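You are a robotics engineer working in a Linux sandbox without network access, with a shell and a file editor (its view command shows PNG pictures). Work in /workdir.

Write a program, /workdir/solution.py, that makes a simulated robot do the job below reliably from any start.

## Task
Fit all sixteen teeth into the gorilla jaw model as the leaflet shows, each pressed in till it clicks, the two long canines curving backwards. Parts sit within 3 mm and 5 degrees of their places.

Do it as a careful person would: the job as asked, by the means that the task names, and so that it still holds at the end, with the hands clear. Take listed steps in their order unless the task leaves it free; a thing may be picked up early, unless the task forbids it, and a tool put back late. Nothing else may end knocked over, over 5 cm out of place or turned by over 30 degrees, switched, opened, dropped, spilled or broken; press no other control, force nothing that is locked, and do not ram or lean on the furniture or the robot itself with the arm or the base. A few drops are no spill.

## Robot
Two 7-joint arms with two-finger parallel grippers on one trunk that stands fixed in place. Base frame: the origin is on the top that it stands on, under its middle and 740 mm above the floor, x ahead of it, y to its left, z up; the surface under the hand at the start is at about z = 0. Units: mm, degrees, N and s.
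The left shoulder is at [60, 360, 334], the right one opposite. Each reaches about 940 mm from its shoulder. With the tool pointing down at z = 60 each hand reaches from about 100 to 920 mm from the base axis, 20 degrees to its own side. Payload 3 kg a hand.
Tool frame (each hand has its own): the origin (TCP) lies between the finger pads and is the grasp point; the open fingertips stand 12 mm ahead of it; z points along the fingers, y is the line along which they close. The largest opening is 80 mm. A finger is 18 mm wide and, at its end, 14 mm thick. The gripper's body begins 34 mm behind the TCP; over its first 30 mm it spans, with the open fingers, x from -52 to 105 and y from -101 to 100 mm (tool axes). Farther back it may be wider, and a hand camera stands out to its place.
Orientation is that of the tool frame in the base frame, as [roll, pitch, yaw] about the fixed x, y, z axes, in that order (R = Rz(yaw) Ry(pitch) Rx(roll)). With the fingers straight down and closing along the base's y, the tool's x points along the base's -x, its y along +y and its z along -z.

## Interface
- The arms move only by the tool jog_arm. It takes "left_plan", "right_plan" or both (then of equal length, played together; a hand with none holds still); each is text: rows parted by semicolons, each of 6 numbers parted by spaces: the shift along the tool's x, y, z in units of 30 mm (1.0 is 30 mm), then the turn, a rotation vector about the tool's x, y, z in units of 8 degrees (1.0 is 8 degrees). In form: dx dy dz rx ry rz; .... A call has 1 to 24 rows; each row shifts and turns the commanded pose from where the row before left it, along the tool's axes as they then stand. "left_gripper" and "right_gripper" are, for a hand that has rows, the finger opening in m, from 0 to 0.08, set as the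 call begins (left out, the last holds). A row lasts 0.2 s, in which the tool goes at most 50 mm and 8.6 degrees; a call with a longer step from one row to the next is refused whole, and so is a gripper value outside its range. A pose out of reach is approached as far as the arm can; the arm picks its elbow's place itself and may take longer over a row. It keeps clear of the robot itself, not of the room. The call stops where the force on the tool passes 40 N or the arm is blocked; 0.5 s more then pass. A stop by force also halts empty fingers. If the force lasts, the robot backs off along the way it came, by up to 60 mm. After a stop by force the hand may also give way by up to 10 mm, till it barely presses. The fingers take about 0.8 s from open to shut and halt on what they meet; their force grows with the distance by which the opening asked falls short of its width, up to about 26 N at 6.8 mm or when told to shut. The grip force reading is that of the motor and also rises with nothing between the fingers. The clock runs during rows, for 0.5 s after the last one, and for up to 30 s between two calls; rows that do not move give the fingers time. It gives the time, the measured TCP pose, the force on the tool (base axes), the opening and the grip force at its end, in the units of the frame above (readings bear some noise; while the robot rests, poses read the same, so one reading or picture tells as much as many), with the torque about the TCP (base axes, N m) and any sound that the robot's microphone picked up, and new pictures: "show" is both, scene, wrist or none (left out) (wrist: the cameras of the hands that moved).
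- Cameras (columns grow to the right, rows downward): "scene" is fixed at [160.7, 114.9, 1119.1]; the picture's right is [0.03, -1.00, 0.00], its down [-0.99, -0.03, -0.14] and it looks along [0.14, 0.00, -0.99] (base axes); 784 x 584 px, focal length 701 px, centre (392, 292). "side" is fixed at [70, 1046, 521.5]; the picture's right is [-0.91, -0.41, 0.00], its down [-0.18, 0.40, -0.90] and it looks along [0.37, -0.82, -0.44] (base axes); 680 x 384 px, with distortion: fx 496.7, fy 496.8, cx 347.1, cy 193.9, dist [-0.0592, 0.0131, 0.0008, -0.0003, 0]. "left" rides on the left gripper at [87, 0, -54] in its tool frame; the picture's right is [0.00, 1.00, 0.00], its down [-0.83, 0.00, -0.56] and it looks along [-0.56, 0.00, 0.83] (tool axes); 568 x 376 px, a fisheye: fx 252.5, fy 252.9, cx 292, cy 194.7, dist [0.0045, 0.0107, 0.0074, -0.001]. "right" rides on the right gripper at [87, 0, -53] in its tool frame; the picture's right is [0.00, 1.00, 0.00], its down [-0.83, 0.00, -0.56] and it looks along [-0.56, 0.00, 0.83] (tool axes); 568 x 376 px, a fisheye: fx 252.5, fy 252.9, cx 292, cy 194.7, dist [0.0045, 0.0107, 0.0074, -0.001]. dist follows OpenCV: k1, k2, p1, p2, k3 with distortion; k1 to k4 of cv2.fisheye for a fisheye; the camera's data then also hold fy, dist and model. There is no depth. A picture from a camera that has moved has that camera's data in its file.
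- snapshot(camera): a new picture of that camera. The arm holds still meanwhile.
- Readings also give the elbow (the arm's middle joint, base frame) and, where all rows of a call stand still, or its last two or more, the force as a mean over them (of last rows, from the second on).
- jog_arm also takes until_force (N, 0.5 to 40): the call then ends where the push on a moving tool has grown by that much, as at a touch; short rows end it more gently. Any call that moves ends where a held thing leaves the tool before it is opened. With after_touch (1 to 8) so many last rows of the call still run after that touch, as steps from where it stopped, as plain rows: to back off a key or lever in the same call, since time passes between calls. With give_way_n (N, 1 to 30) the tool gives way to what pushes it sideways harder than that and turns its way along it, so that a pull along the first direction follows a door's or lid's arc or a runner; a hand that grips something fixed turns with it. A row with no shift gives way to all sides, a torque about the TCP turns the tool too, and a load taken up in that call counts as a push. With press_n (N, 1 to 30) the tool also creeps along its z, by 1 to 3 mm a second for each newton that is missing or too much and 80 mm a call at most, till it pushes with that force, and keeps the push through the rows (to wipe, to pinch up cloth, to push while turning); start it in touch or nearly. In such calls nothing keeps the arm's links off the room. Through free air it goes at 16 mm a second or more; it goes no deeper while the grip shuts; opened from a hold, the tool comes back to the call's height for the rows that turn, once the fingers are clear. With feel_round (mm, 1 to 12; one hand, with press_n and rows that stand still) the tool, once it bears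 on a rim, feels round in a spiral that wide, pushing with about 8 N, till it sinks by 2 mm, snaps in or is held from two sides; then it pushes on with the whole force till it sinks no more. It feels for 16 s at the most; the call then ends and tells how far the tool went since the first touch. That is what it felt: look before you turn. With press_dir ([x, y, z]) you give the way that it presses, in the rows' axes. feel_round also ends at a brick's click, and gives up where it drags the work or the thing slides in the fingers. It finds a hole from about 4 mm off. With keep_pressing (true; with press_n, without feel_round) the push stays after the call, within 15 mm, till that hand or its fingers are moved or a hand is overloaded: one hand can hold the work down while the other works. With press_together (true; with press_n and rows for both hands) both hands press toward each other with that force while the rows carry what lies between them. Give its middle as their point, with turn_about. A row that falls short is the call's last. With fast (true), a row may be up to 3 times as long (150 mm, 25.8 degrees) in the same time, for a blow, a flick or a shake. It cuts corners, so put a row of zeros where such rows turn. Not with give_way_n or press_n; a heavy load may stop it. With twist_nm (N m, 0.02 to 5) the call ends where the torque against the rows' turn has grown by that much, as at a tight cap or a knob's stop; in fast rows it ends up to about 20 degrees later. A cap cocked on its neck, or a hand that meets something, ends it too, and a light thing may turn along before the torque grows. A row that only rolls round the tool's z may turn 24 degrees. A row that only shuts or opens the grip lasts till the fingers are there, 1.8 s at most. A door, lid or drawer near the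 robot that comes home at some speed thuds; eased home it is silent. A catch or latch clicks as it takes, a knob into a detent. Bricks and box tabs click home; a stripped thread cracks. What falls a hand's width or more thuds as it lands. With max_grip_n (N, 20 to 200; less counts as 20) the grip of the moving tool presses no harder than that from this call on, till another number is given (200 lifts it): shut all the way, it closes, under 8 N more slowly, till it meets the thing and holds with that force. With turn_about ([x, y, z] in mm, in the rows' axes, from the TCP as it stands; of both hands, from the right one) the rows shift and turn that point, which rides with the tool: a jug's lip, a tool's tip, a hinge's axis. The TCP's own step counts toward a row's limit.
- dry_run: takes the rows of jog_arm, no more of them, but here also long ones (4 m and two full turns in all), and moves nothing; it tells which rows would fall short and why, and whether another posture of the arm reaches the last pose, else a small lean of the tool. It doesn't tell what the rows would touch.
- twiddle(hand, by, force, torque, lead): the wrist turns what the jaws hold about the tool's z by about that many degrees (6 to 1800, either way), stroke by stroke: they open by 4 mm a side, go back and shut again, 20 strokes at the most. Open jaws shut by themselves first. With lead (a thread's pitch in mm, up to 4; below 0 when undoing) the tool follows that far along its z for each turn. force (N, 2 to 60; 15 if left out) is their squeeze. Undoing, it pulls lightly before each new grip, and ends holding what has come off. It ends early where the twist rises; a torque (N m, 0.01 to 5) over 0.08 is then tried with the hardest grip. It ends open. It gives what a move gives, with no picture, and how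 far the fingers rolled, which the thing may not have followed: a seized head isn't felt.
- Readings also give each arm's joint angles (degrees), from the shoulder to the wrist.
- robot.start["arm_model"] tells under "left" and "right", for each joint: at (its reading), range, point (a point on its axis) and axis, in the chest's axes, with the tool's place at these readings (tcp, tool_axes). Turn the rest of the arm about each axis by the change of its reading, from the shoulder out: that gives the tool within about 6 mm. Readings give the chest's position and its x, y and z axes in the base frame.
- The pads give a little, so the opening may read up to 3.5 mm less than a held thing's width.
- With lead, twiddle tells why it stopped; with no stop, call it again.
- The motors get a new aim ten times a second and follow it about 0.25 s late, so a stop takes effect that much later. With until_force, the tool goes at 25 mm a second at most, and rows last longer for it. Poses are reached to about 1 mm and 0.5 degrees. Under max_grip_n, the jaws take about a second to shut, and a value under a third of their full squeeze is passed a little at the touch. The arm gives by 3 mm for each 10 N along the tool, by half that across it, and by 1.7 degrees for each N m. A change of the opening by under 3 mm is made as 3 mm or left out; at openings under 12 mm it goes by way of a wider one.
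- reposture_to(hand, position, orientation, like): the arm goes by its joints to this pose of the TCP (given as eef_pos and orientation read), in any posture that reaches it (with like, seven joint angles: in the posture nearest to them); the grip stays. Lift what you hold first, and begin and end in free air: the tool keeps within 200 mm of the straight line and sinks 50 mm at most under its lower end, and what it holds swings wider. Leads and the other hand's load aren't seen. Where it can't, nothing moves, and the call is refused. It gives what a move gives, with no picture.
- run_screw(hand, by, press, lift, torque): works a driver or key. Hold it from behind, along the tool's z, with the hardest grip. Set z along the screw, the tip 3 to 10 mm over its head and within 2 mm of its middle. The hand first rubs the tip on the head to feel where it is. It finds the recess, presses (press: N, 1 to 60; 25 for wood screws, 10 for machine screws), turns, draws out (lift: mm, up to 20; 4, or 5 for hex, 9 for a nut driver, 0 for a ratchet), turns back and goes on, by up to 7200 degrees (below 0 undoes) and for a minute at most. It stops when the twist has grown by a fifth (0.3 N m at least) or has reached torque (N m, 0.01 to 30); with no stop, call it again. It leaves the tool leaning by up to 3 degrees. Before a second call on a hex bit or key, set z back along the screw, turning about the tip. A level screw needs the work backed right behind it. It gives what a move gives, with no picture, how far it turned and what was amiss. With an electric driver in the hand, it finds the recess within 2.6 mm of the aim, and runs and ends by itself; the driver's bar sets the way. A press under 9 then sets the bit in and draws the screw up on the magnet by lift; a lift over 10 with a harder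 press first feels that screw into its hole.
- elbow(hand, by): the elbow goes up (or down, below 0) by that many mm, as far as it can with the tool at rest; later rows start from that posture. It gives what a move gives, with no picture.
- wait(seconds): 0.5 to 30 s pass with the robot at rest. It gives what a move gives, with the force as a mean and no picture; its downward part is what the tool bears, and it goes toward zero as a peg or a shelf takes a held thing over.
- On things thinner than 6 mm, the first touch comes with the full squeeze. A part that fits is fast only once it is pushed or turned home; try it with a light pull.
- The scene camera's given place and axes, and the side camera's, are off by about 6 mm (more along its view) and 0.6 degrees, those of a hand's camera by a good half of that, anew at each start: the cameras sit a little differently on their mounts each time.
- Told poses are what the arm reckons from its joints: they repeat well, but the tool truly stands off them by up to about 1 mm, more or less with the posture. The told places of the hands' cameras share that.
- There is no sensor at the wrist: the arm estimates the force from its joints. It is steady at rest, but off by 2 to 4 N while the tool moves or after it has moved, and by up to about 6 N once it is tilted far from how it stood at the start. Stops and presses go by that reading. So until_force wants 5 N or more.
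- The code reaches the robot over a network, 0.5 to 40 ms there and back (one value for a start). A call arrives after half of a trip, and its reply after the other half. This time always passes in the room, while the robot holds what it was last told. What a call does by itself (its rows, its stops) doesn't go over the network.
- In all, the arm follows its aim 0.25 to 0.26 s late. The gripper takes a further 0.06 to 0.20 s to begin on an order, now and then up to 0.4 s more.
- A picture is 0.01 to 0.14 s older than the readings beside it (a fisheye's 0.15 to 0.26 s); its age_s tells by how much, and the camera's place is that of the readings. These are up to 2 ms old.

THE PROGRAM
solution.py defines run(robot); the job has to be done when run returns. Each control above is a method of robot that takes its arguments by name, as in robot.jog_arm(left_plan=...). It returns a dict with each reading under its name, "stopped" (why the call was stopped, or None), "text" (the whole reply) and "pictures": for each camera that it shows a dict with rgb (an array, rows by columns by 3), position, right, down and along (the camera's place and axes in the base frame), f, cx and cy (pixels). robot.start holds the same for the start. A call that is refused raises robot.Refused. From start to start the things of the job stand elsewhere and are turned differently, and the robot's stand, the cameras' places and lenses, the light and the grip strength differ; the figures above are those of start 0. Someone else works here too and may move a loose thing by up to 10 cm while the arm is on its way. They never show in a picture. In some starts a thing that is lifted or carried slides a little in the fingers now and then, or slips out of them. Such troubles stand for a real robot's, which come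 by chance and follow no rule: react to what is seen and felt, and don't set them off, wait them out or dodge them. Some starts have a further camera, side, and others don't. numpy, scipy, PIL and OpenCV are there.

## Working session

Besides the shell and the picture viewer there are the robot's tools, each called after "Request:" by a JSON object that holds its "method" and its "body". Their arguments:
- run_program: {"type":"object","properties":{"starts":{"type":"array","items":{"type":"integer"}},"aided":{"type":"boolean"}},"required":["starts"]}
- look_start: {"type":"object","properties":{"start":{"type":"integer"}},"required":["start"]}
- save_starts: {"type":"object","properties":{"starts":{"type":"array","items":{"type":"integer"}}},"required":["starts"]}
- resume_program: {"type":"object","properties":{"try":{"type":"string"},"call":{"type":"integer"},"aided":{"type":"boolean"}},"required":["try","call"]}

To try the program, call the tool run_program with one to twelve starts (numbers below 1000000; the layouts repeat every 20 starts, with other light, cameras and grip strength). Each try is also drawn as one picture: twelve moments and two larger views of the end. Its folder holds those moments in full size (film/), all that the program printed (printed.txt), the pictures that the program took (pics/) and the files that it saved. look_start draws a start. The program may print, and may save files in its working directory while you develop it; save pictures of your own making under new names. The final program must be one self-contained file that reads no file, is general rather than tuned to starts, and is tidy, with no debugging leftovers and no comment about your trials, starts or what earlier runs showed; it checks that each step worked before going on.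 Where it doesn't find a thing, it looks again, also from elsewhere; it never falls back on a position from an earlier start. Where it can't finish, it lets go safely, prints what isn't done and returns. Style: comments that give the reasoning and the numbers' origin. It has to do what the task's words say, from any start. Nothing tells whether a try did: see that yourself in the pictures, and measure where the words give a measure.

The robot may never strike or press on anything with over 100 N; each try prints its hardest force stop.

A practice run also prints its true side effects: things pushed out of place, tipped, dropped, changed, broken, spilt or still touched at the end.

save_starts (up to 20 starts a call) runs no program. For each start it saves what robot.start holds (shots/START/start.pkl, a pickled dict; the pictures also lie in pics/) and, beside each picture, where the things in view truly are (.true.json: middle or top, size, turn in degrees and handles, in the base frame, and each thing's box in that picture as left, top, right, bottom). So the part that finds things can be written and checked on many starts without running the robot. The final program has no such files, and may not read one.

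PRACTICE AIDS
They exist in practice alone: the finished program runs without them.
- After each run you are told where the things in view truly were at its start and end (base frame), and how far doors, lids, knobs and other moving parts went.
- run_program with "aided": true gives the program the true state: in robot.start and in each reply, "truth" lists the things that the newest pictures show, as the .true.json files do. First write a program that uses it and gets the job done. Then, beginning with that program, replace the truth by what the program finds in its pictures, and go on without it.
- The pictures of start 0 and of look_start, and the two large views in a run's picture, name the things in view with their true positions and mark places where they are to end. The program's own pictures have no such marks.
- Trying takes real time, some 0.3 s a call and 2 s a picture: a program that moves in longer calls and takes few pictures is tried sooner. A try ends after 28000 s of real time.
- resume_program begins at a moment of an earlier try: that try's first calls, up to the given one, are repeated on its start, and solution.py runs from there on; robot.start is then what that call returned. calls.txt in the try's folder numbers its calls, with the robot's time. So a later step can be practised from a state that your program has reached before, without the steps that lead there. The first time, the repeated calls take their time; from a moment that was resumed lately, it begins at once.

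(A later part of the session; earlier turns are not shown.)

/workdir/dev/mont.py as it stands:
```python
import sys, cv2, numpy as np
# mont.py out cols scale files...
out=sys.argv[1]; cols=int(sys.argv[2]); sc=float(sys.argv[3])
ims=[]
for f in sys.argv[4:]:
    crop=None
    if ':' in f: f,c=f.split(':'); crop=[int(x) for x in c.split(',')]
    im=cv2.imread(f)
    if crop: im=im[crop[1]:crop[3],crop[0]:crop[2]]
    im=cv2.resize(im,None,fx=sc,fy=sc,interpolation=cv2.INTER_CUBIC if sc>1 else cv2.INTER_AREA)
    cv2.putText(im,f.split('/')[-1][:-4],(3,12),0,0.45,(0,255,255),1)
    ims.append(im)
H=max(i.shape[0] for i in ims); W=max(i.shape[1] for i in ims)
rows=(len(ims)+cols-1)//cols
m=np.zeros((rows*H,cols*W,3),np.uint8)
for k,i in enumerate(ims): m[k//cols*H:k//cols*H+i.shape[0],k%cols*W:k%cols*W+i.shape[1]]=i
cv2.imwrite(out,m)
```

View /workdir/v/a.png

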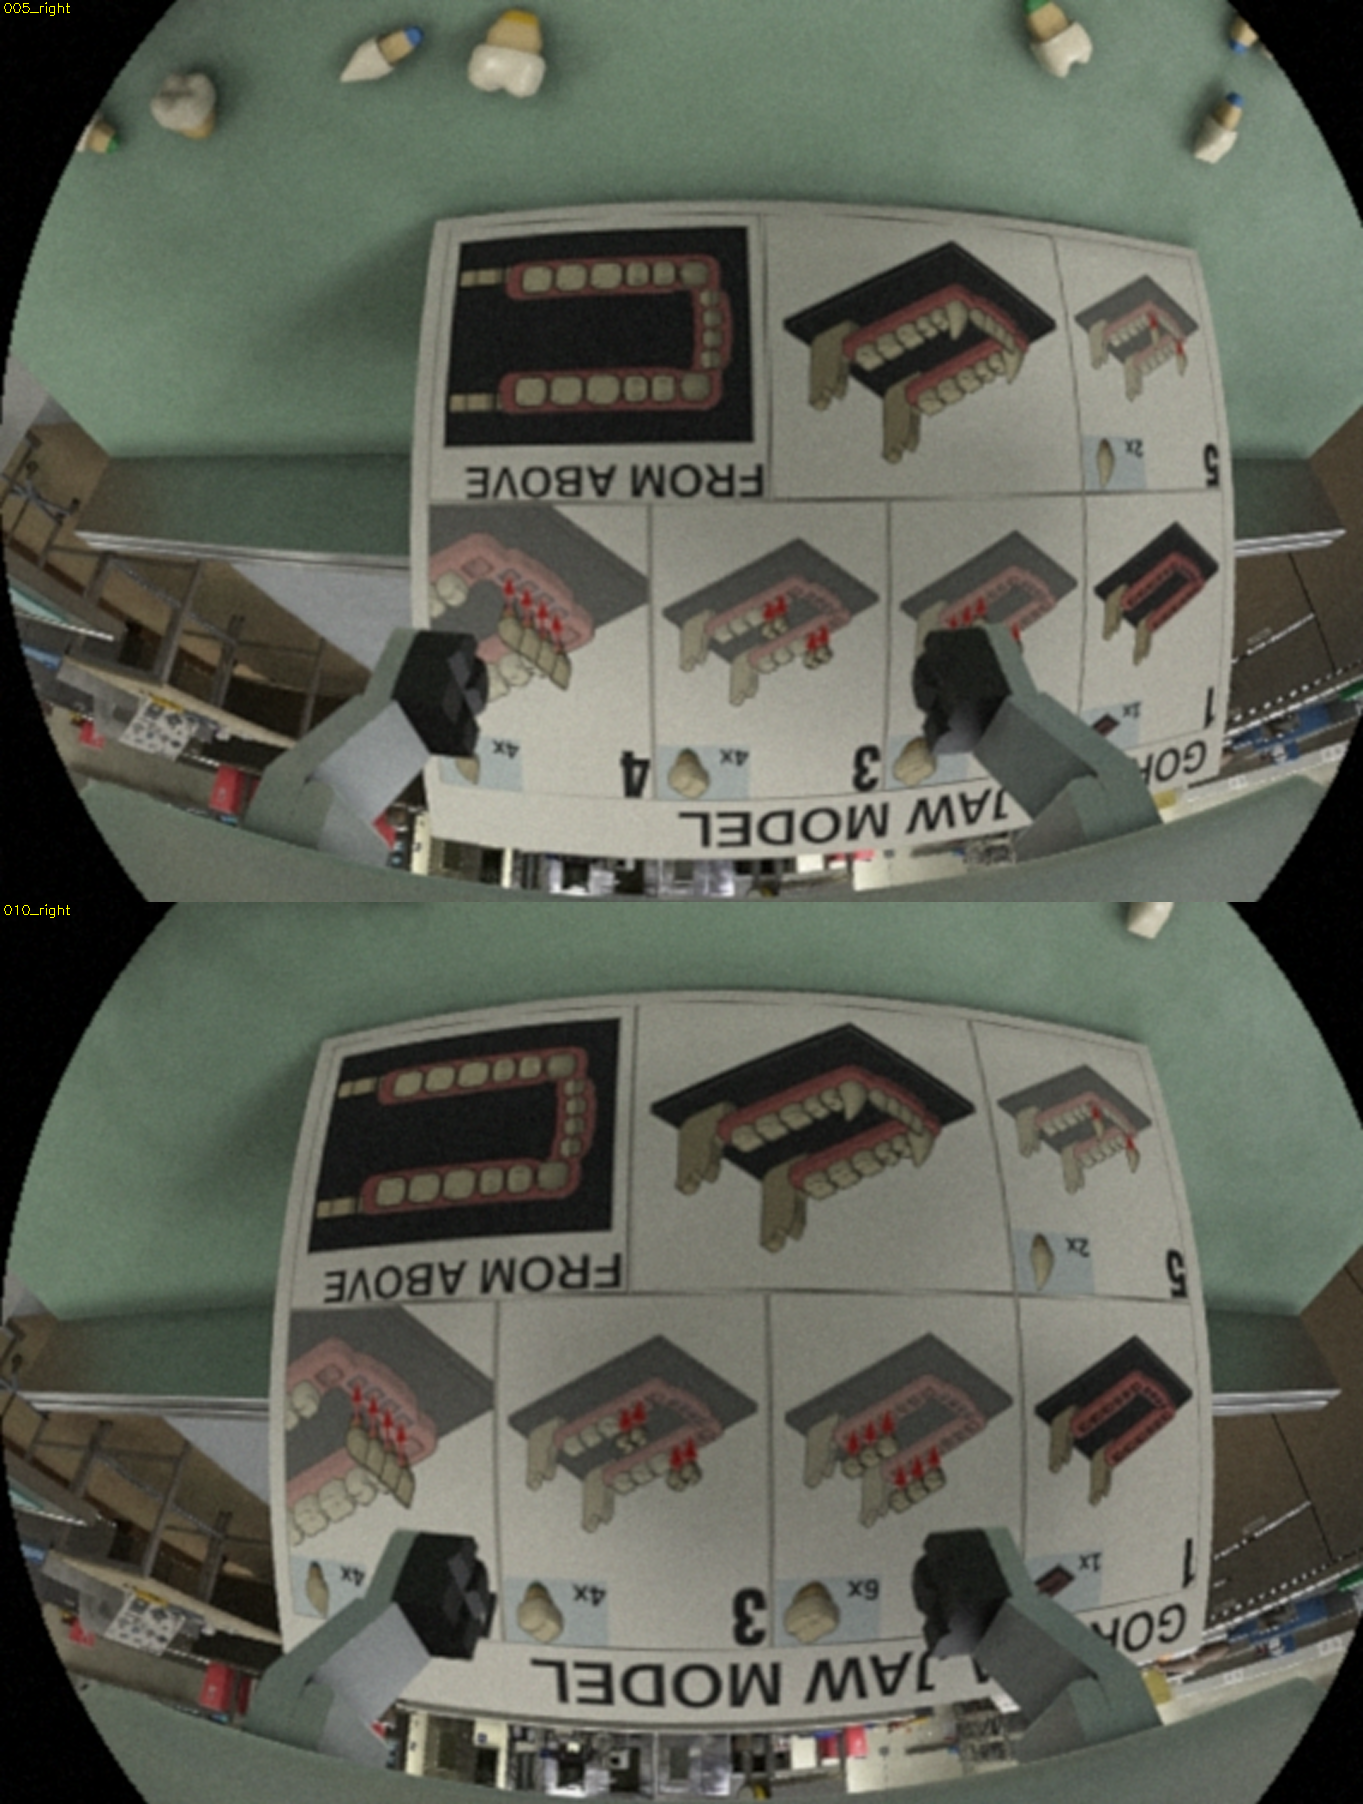

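View /workdir/v/b.png

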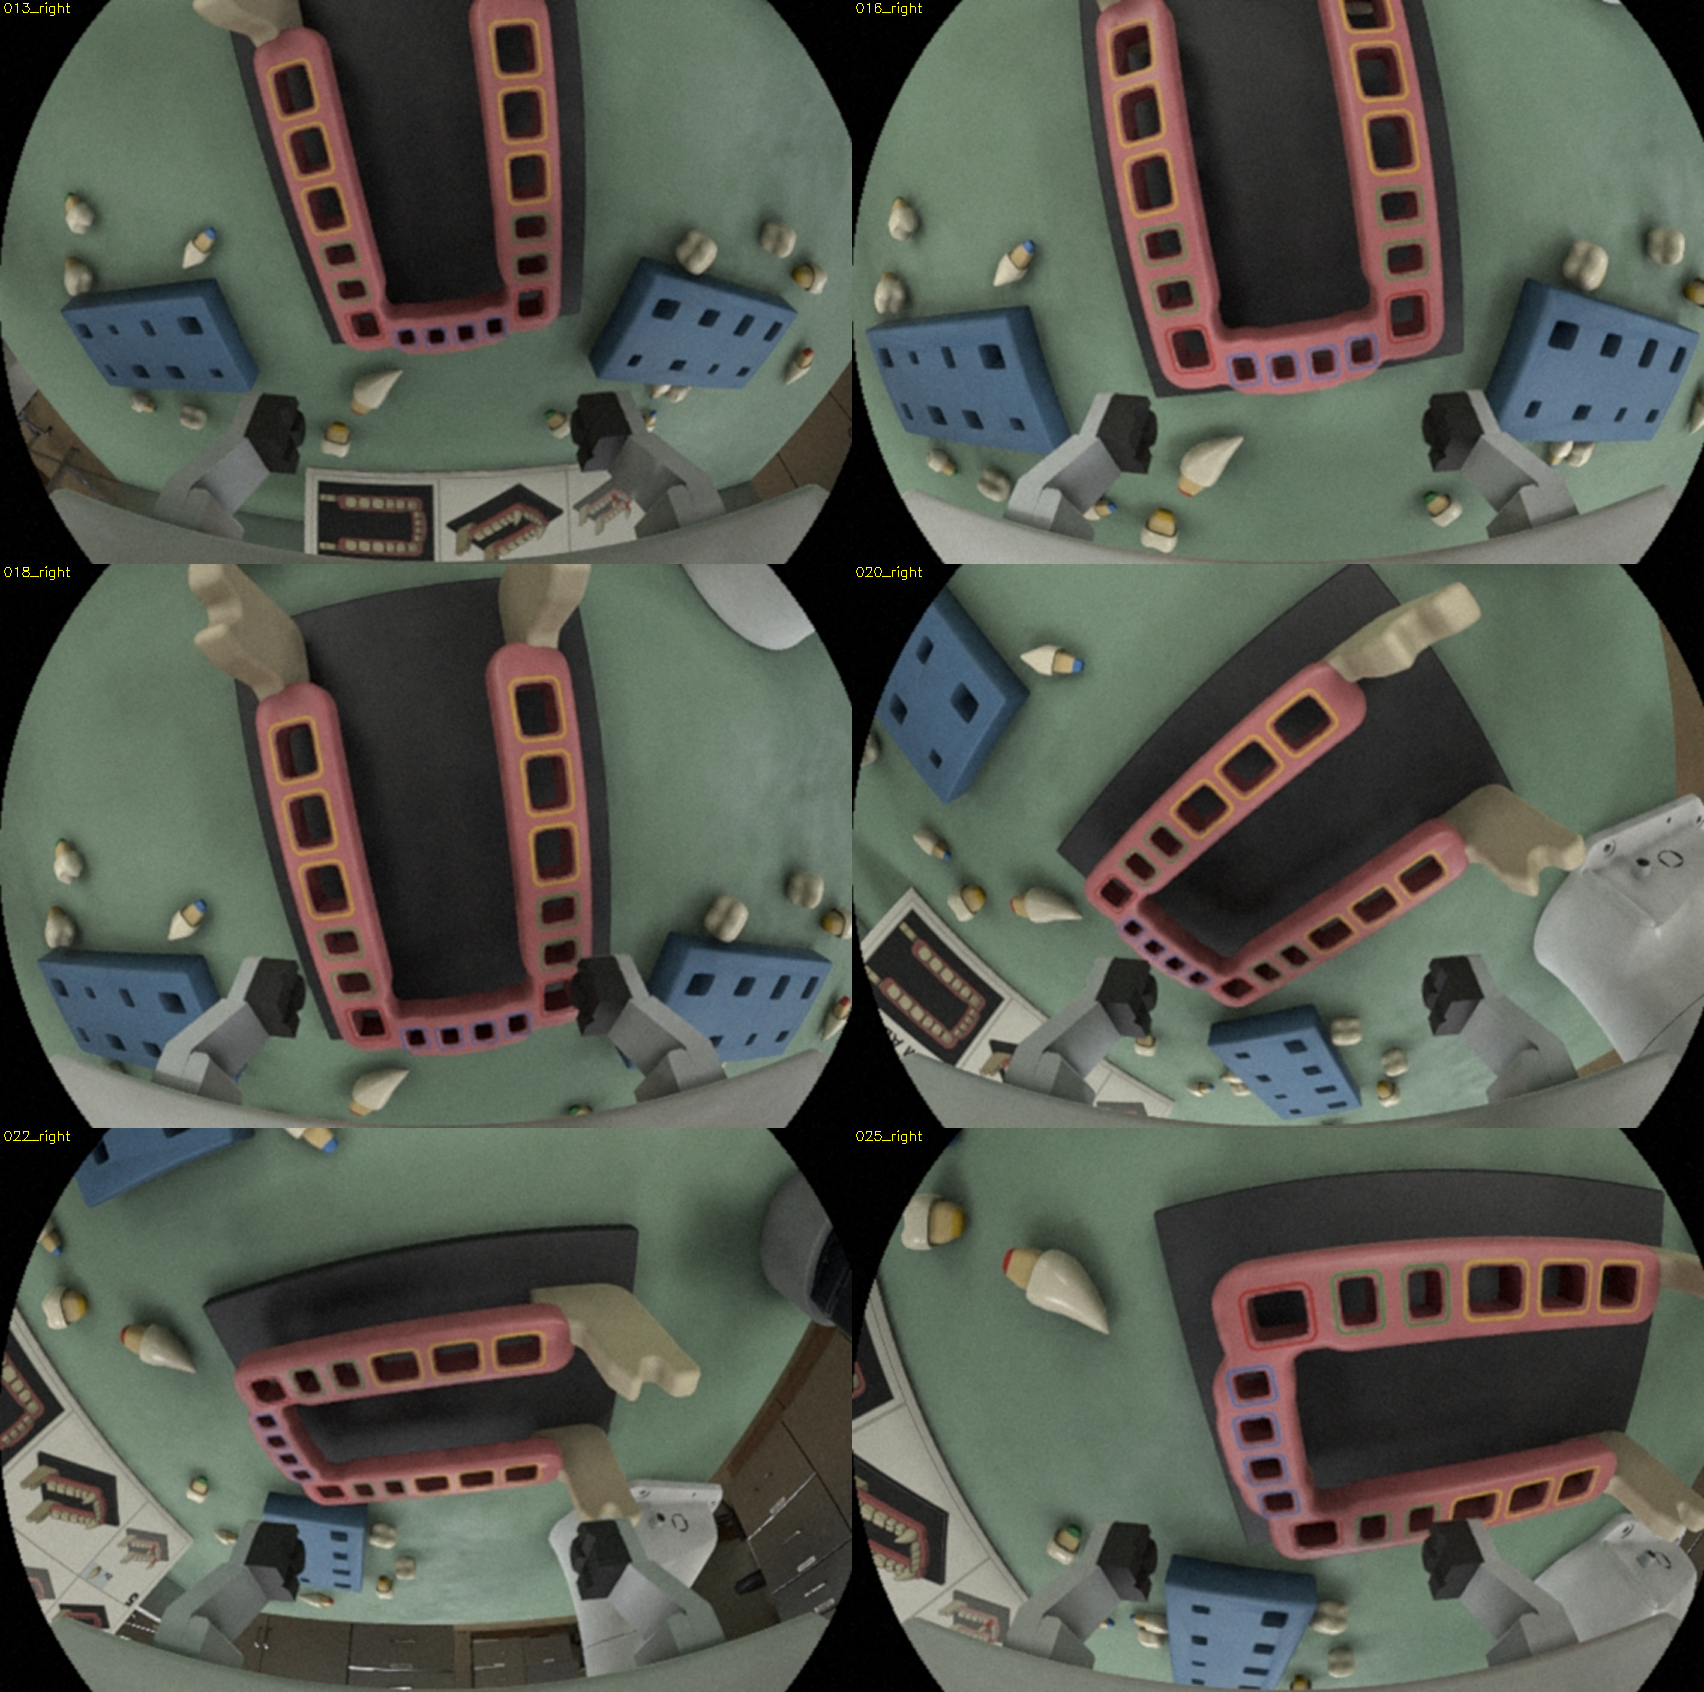

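View /workdir/v/c.png

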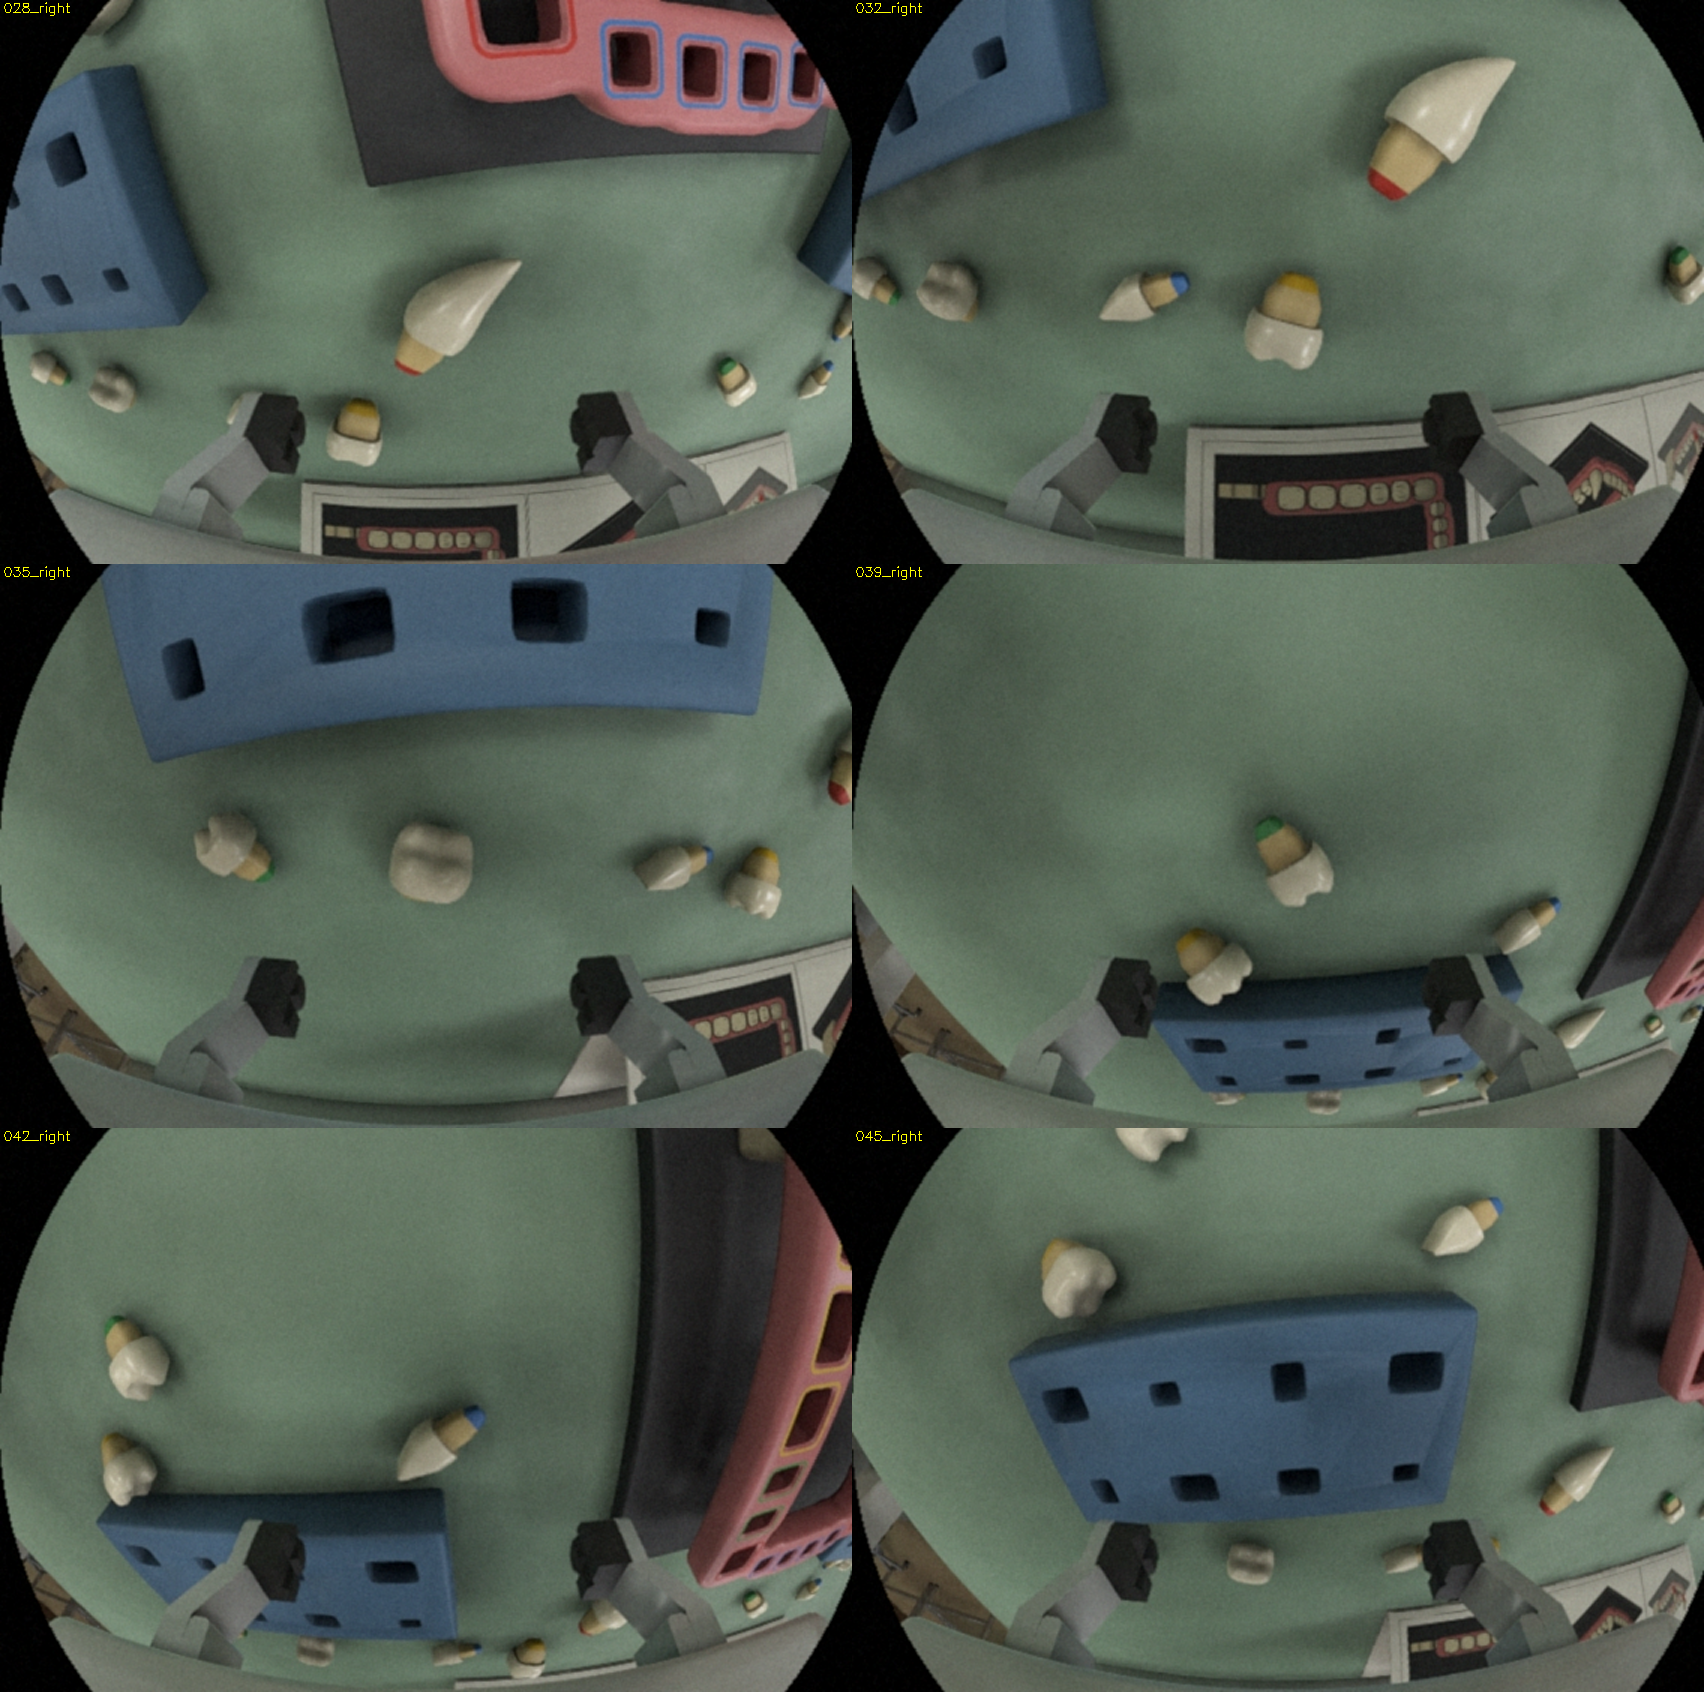

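View /workdir/v/d.png

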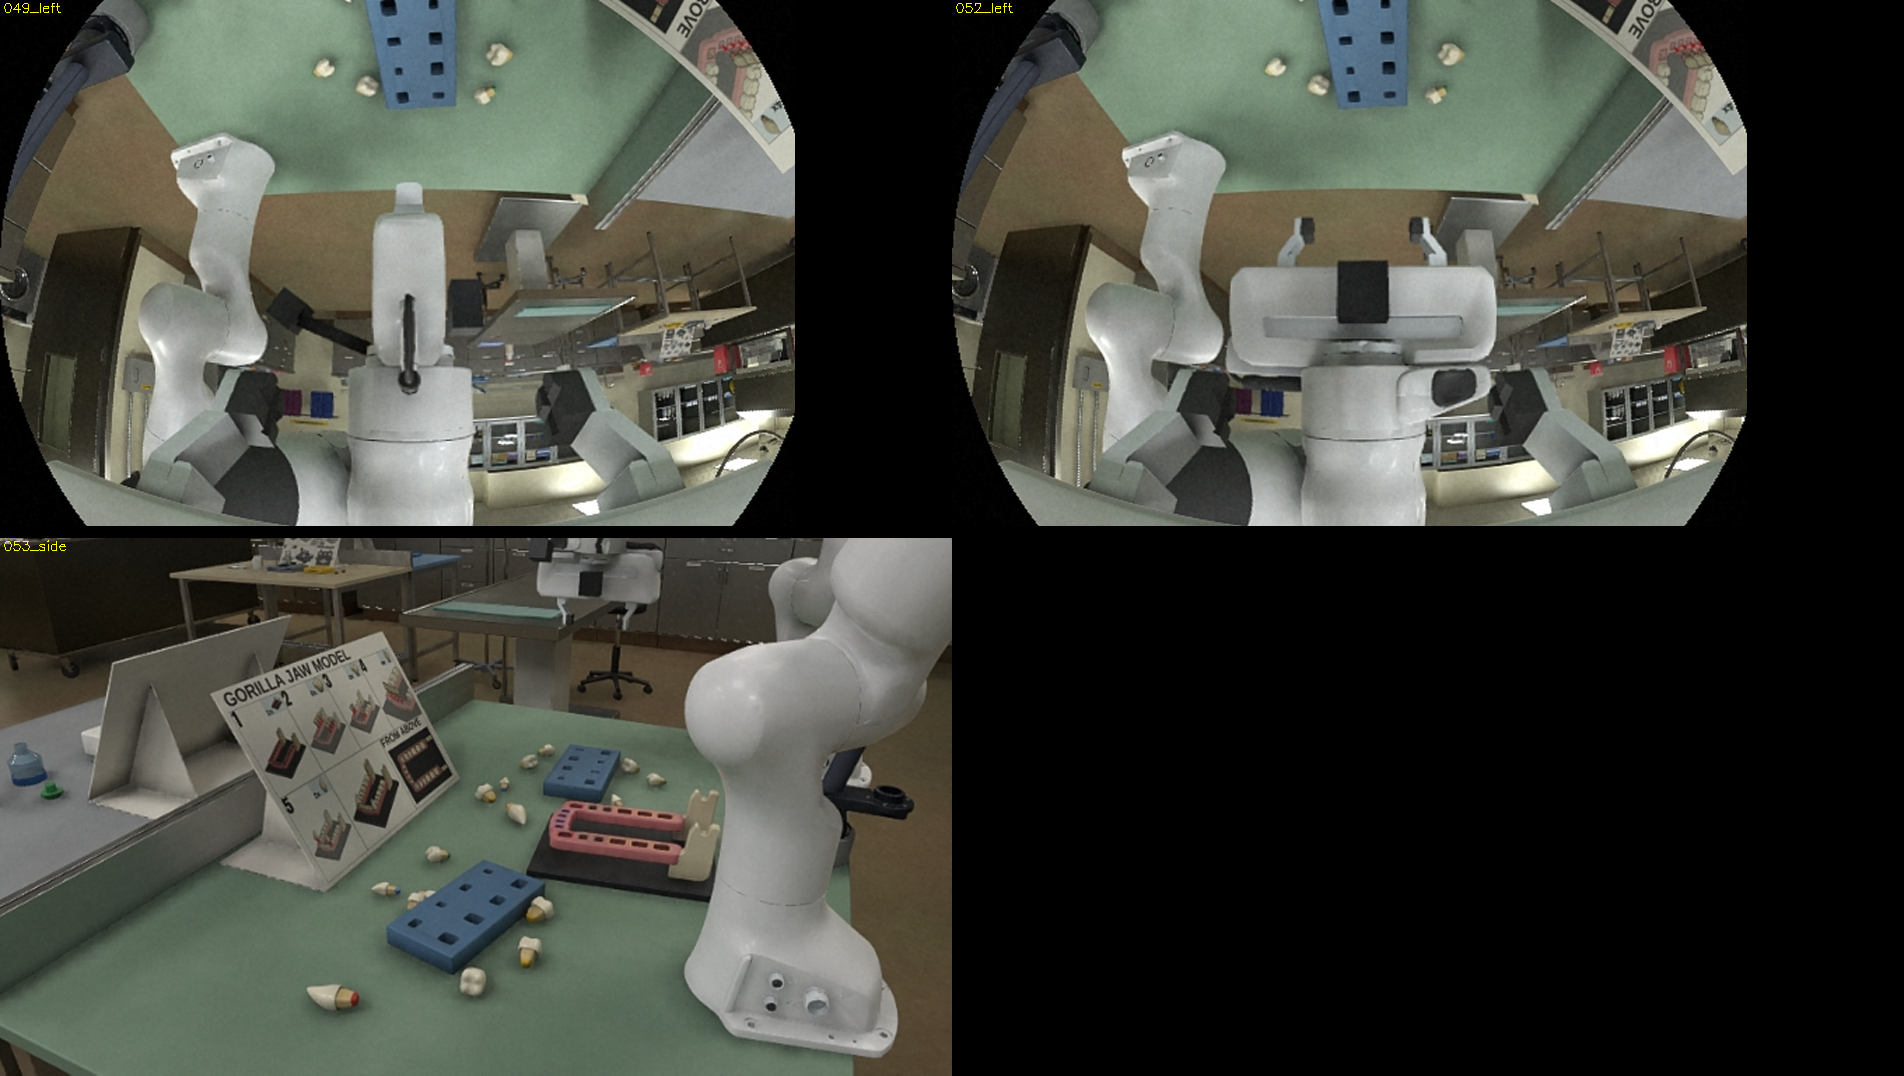

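```bash
cd /workdir; python3 -c "
import pickle, numpy as np
from scipy.spatial.transform import Rotation as Rot
np.set_printoptions(precision=3,suppress=True,linewidth=200)
for i in range(20):
    s=pickle.load(open(f'shots/{i}/start.pkl','rb'))
    o=[]
    for h in ('left','right'):
        R=Rot.from_euler('xyz',s[h+'_orientation'],degrees=True).as_matrix(); p=np.array(s[h+'_eef_pos']); c=s['pictures'][h]
        o+=[(R.T@(c['position']-p)).round(1), R.T@c['along'], R.T@c['right']]
    print(i,*o, c['cx'],c['cy'],c['dist'])
"; python3 dev/mont.py v/a.png 3 1.6 $(for i in 0 1 2 3 4 5 6 7 8 9 10 11; do echo shots/$i/pics/000_left.png:100,230,500,376 shots/$i/pics/000_right.png:100,230,500,376; done);  python3 dev/mont.py v/b.png 2 4 runs/002_start0/pics/049_left.png:170,110,380,320 runs/002_start0/pics/052_left.png:180,130,410,320
```

```text
0 [ 85.9   0.1 -54.5] [-0.563  0.002  0.827] [ 0.001  1.    -0.001] [ 87.1  -1.1 -53.7] [-0.563  0.002  0.826] [ 0.001  1.    -0.001] 292.0 194.7 [ 0.004  0.011  0.007 -0.001]
1 [ 85.9   0.7 -54.9] [-0.561 -0.     0.828] [-0.001  1.    -0.   ] [ 86.4  -1.5 -53.8] [-0.561  0.     0.828] [-0.  1. -0.] 292.0 194.7 [ 0.004  0.011  0.007 -0.001]
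2 [ 87.2  -0.  -54.6] [-0.563 -0.     0.826] [-0.001  1.    -0.001] [ 85.6   0.7 -53.9] [-0.563  0.     0.826] [-0.001  1.    -0.001] 292.0 194.7 [ 0.004  0.011  0.007 -0.001]
3 [ 87.3   0.4 -54.4] [-0.564  0.     0.826] [-0.002  1.    -0.001] [ 85.3   0.6 -53.8] [-0.564  0.001  0.826] [-0.002  1.    -0.002] 292.0 194.7 [ 0.004  0.011  0.007 -0.001]
4 [ 86.5  -0.7 -54.5] [-0.563 -0.001  0.827] [-0.001  1.     0.001] [ 87.5   0.4 -54.1] [-0.562 -0.001  0.827] [0.    1.    0.001] 292.0 194.7 [ 0.004  0.011  0.007 -0.001]
5 [ 87.1  -0.3 -54.3] [-0.563  0.     0.827] [ 0.  1. -0.] [ 86.8   0.8 -53.8] [-0.562 -0.     0.827] [-0.001  1.    -0.   ] 292.0 194.7 [ 0.004  0.011  0.007 -0.001]
6 [ 86.8   0.3 -54.3] [-0.563  0.001  0.826] [ 0.     1.    -0.001] [ 85.5  -0.2 -53.9] [-0.563  0.     0.826] [-0.     1.    -0.001] 292.0 194.7 [ 0.004  0.011  0.007 -0.001]
7 [ 87.1  -0.  -54.8] [-0.562  0.001  0.827] [-0.001  1.    -0.001] [ 85.6   0.6 -54.1] [-0.562  0.001  0.827] [-0.001  1.    -0.002] 292.0 194.7 [ 0.004  0.011  0.007 -0.001]
8 [ 86.9   0.8 -54.9] [-0.562  0.     0.827] [-0.001  1.    -0.001] [ 85.7  -1.1 -53.9] [-0.562  0.     0.827] [-0.     1.    -0.001] 292.0 194.7 [ 0.004  0.011  0.007 -0.001]
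9 [ 86.4   0.3 -54.5] [-0.562 -0.001  0.827] [-0.     1.     0.001] [ 86.3  -1.1 -53.5] [-0.562  0.     0.827] [-0.  1. -0.] 292.0 194.7 [ 0.004  0.011  0.007 -0.001]
10 [ 86.9  -0.4 -54.1] [-0.561 -0.001  0.828] [-0.002  1.    -0.   ] [ 86.6   1.2 -54. ] [-0.561 -0.001  0.828] [-0.001  1.    -0.   ] 292.0 194.7 [ 0.004  0.011  0.007 -0.001]
11 [ 86.9   0.8 -54.9] [-0.563  0.     0.827] [ 0.  1. -0.] [ 85.8  -1.1 -53.9] [-0.563  0.     0.827] [-0.001  1.    -0.001] 292.0 194.7 [ 0.004  0.011  0.007 -0.001]
12 [ 85.7  -0.  -54.7] [-0.561 -0.001  0.828] [0.    1.    0.001] [ 87.5  -1.  -53.9] [-0.561 -0.001  0.828] [-0.001  1.     0.001] 292.0 194.7 [ 0.004  0.011  0.007 -0.001]
13 [ 87.3   0.8 -54.8] [-0.561  0.     0.828] [-0.001  1.    -0.001] [ 85.5  -0.3 -53.8] [-0.561  0.001  0.828] [ 0.     1.    -0.001] 292.0 194.7 [ 0.004  0.011  0.007 -0.001]
14 [ 86.2  -0.6 -54.5] [-0.561  0.     0.828] [0.001 1.    0.001] [ 87.6   0.2 -53.8] [-0.562  0.     0.827] [0.001 1.    0.001] 292.0 194.7 [ 0.004  0.011  0.007 -0.001]
15 [ 86.9   0.6 -54.4] [-0.562 -0.     0.827] [-0.  1.  0.] [ 85.8   0.  -53.8] [-0.562  0.     0.827] [0.001 1.    0.001] 292.0 194.7 [ 0.004  0.011  0.007 -0.001]
16 [ 85.8  -0.2 -54.7] [-0.562 -0.     0.827] [-0.001  1.    -0.   ] [ 87.9  -0.8 -54.1] [-0.562  0.     0.827] [-0.001  1.    -0.001] 292.0 194.7 [ 0.004  0.011  0.007 -0.001]
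17 [ 85.9  -0.3 -54.6] [-0.562 -0.001  0.827] [-0.002  1.    -0.001] [ 87.6  -0.6 -53.8] [-0.562 -0.001  0.827] [-0.001  1.     0.   ] 292.0 194.7 [ 0.004  0.011  0.007 -0.001]
18 [ 85.8  -0.2 -54.9] [-0.563  0.     0.827] [0.001 1.    0.001] [ 87.9  -0.5 -54. ] [-0.563  0.001  0.826] [ 0.001  1.    -0.   ] 292.0 194.7 [ 0.004  0.011  0.007 -0.001]
19 [ 86.4  -0.1 -54.6] [-0.562 -0.001  0.827] [0.002 1.    0.002] [ 87.4  -0.1 -53.6] [-0.561 -0.001  0.827] [0.002 1.    0.002] 292.0 194.7 [ 0.004  0.011  0.007 -0.001]
```

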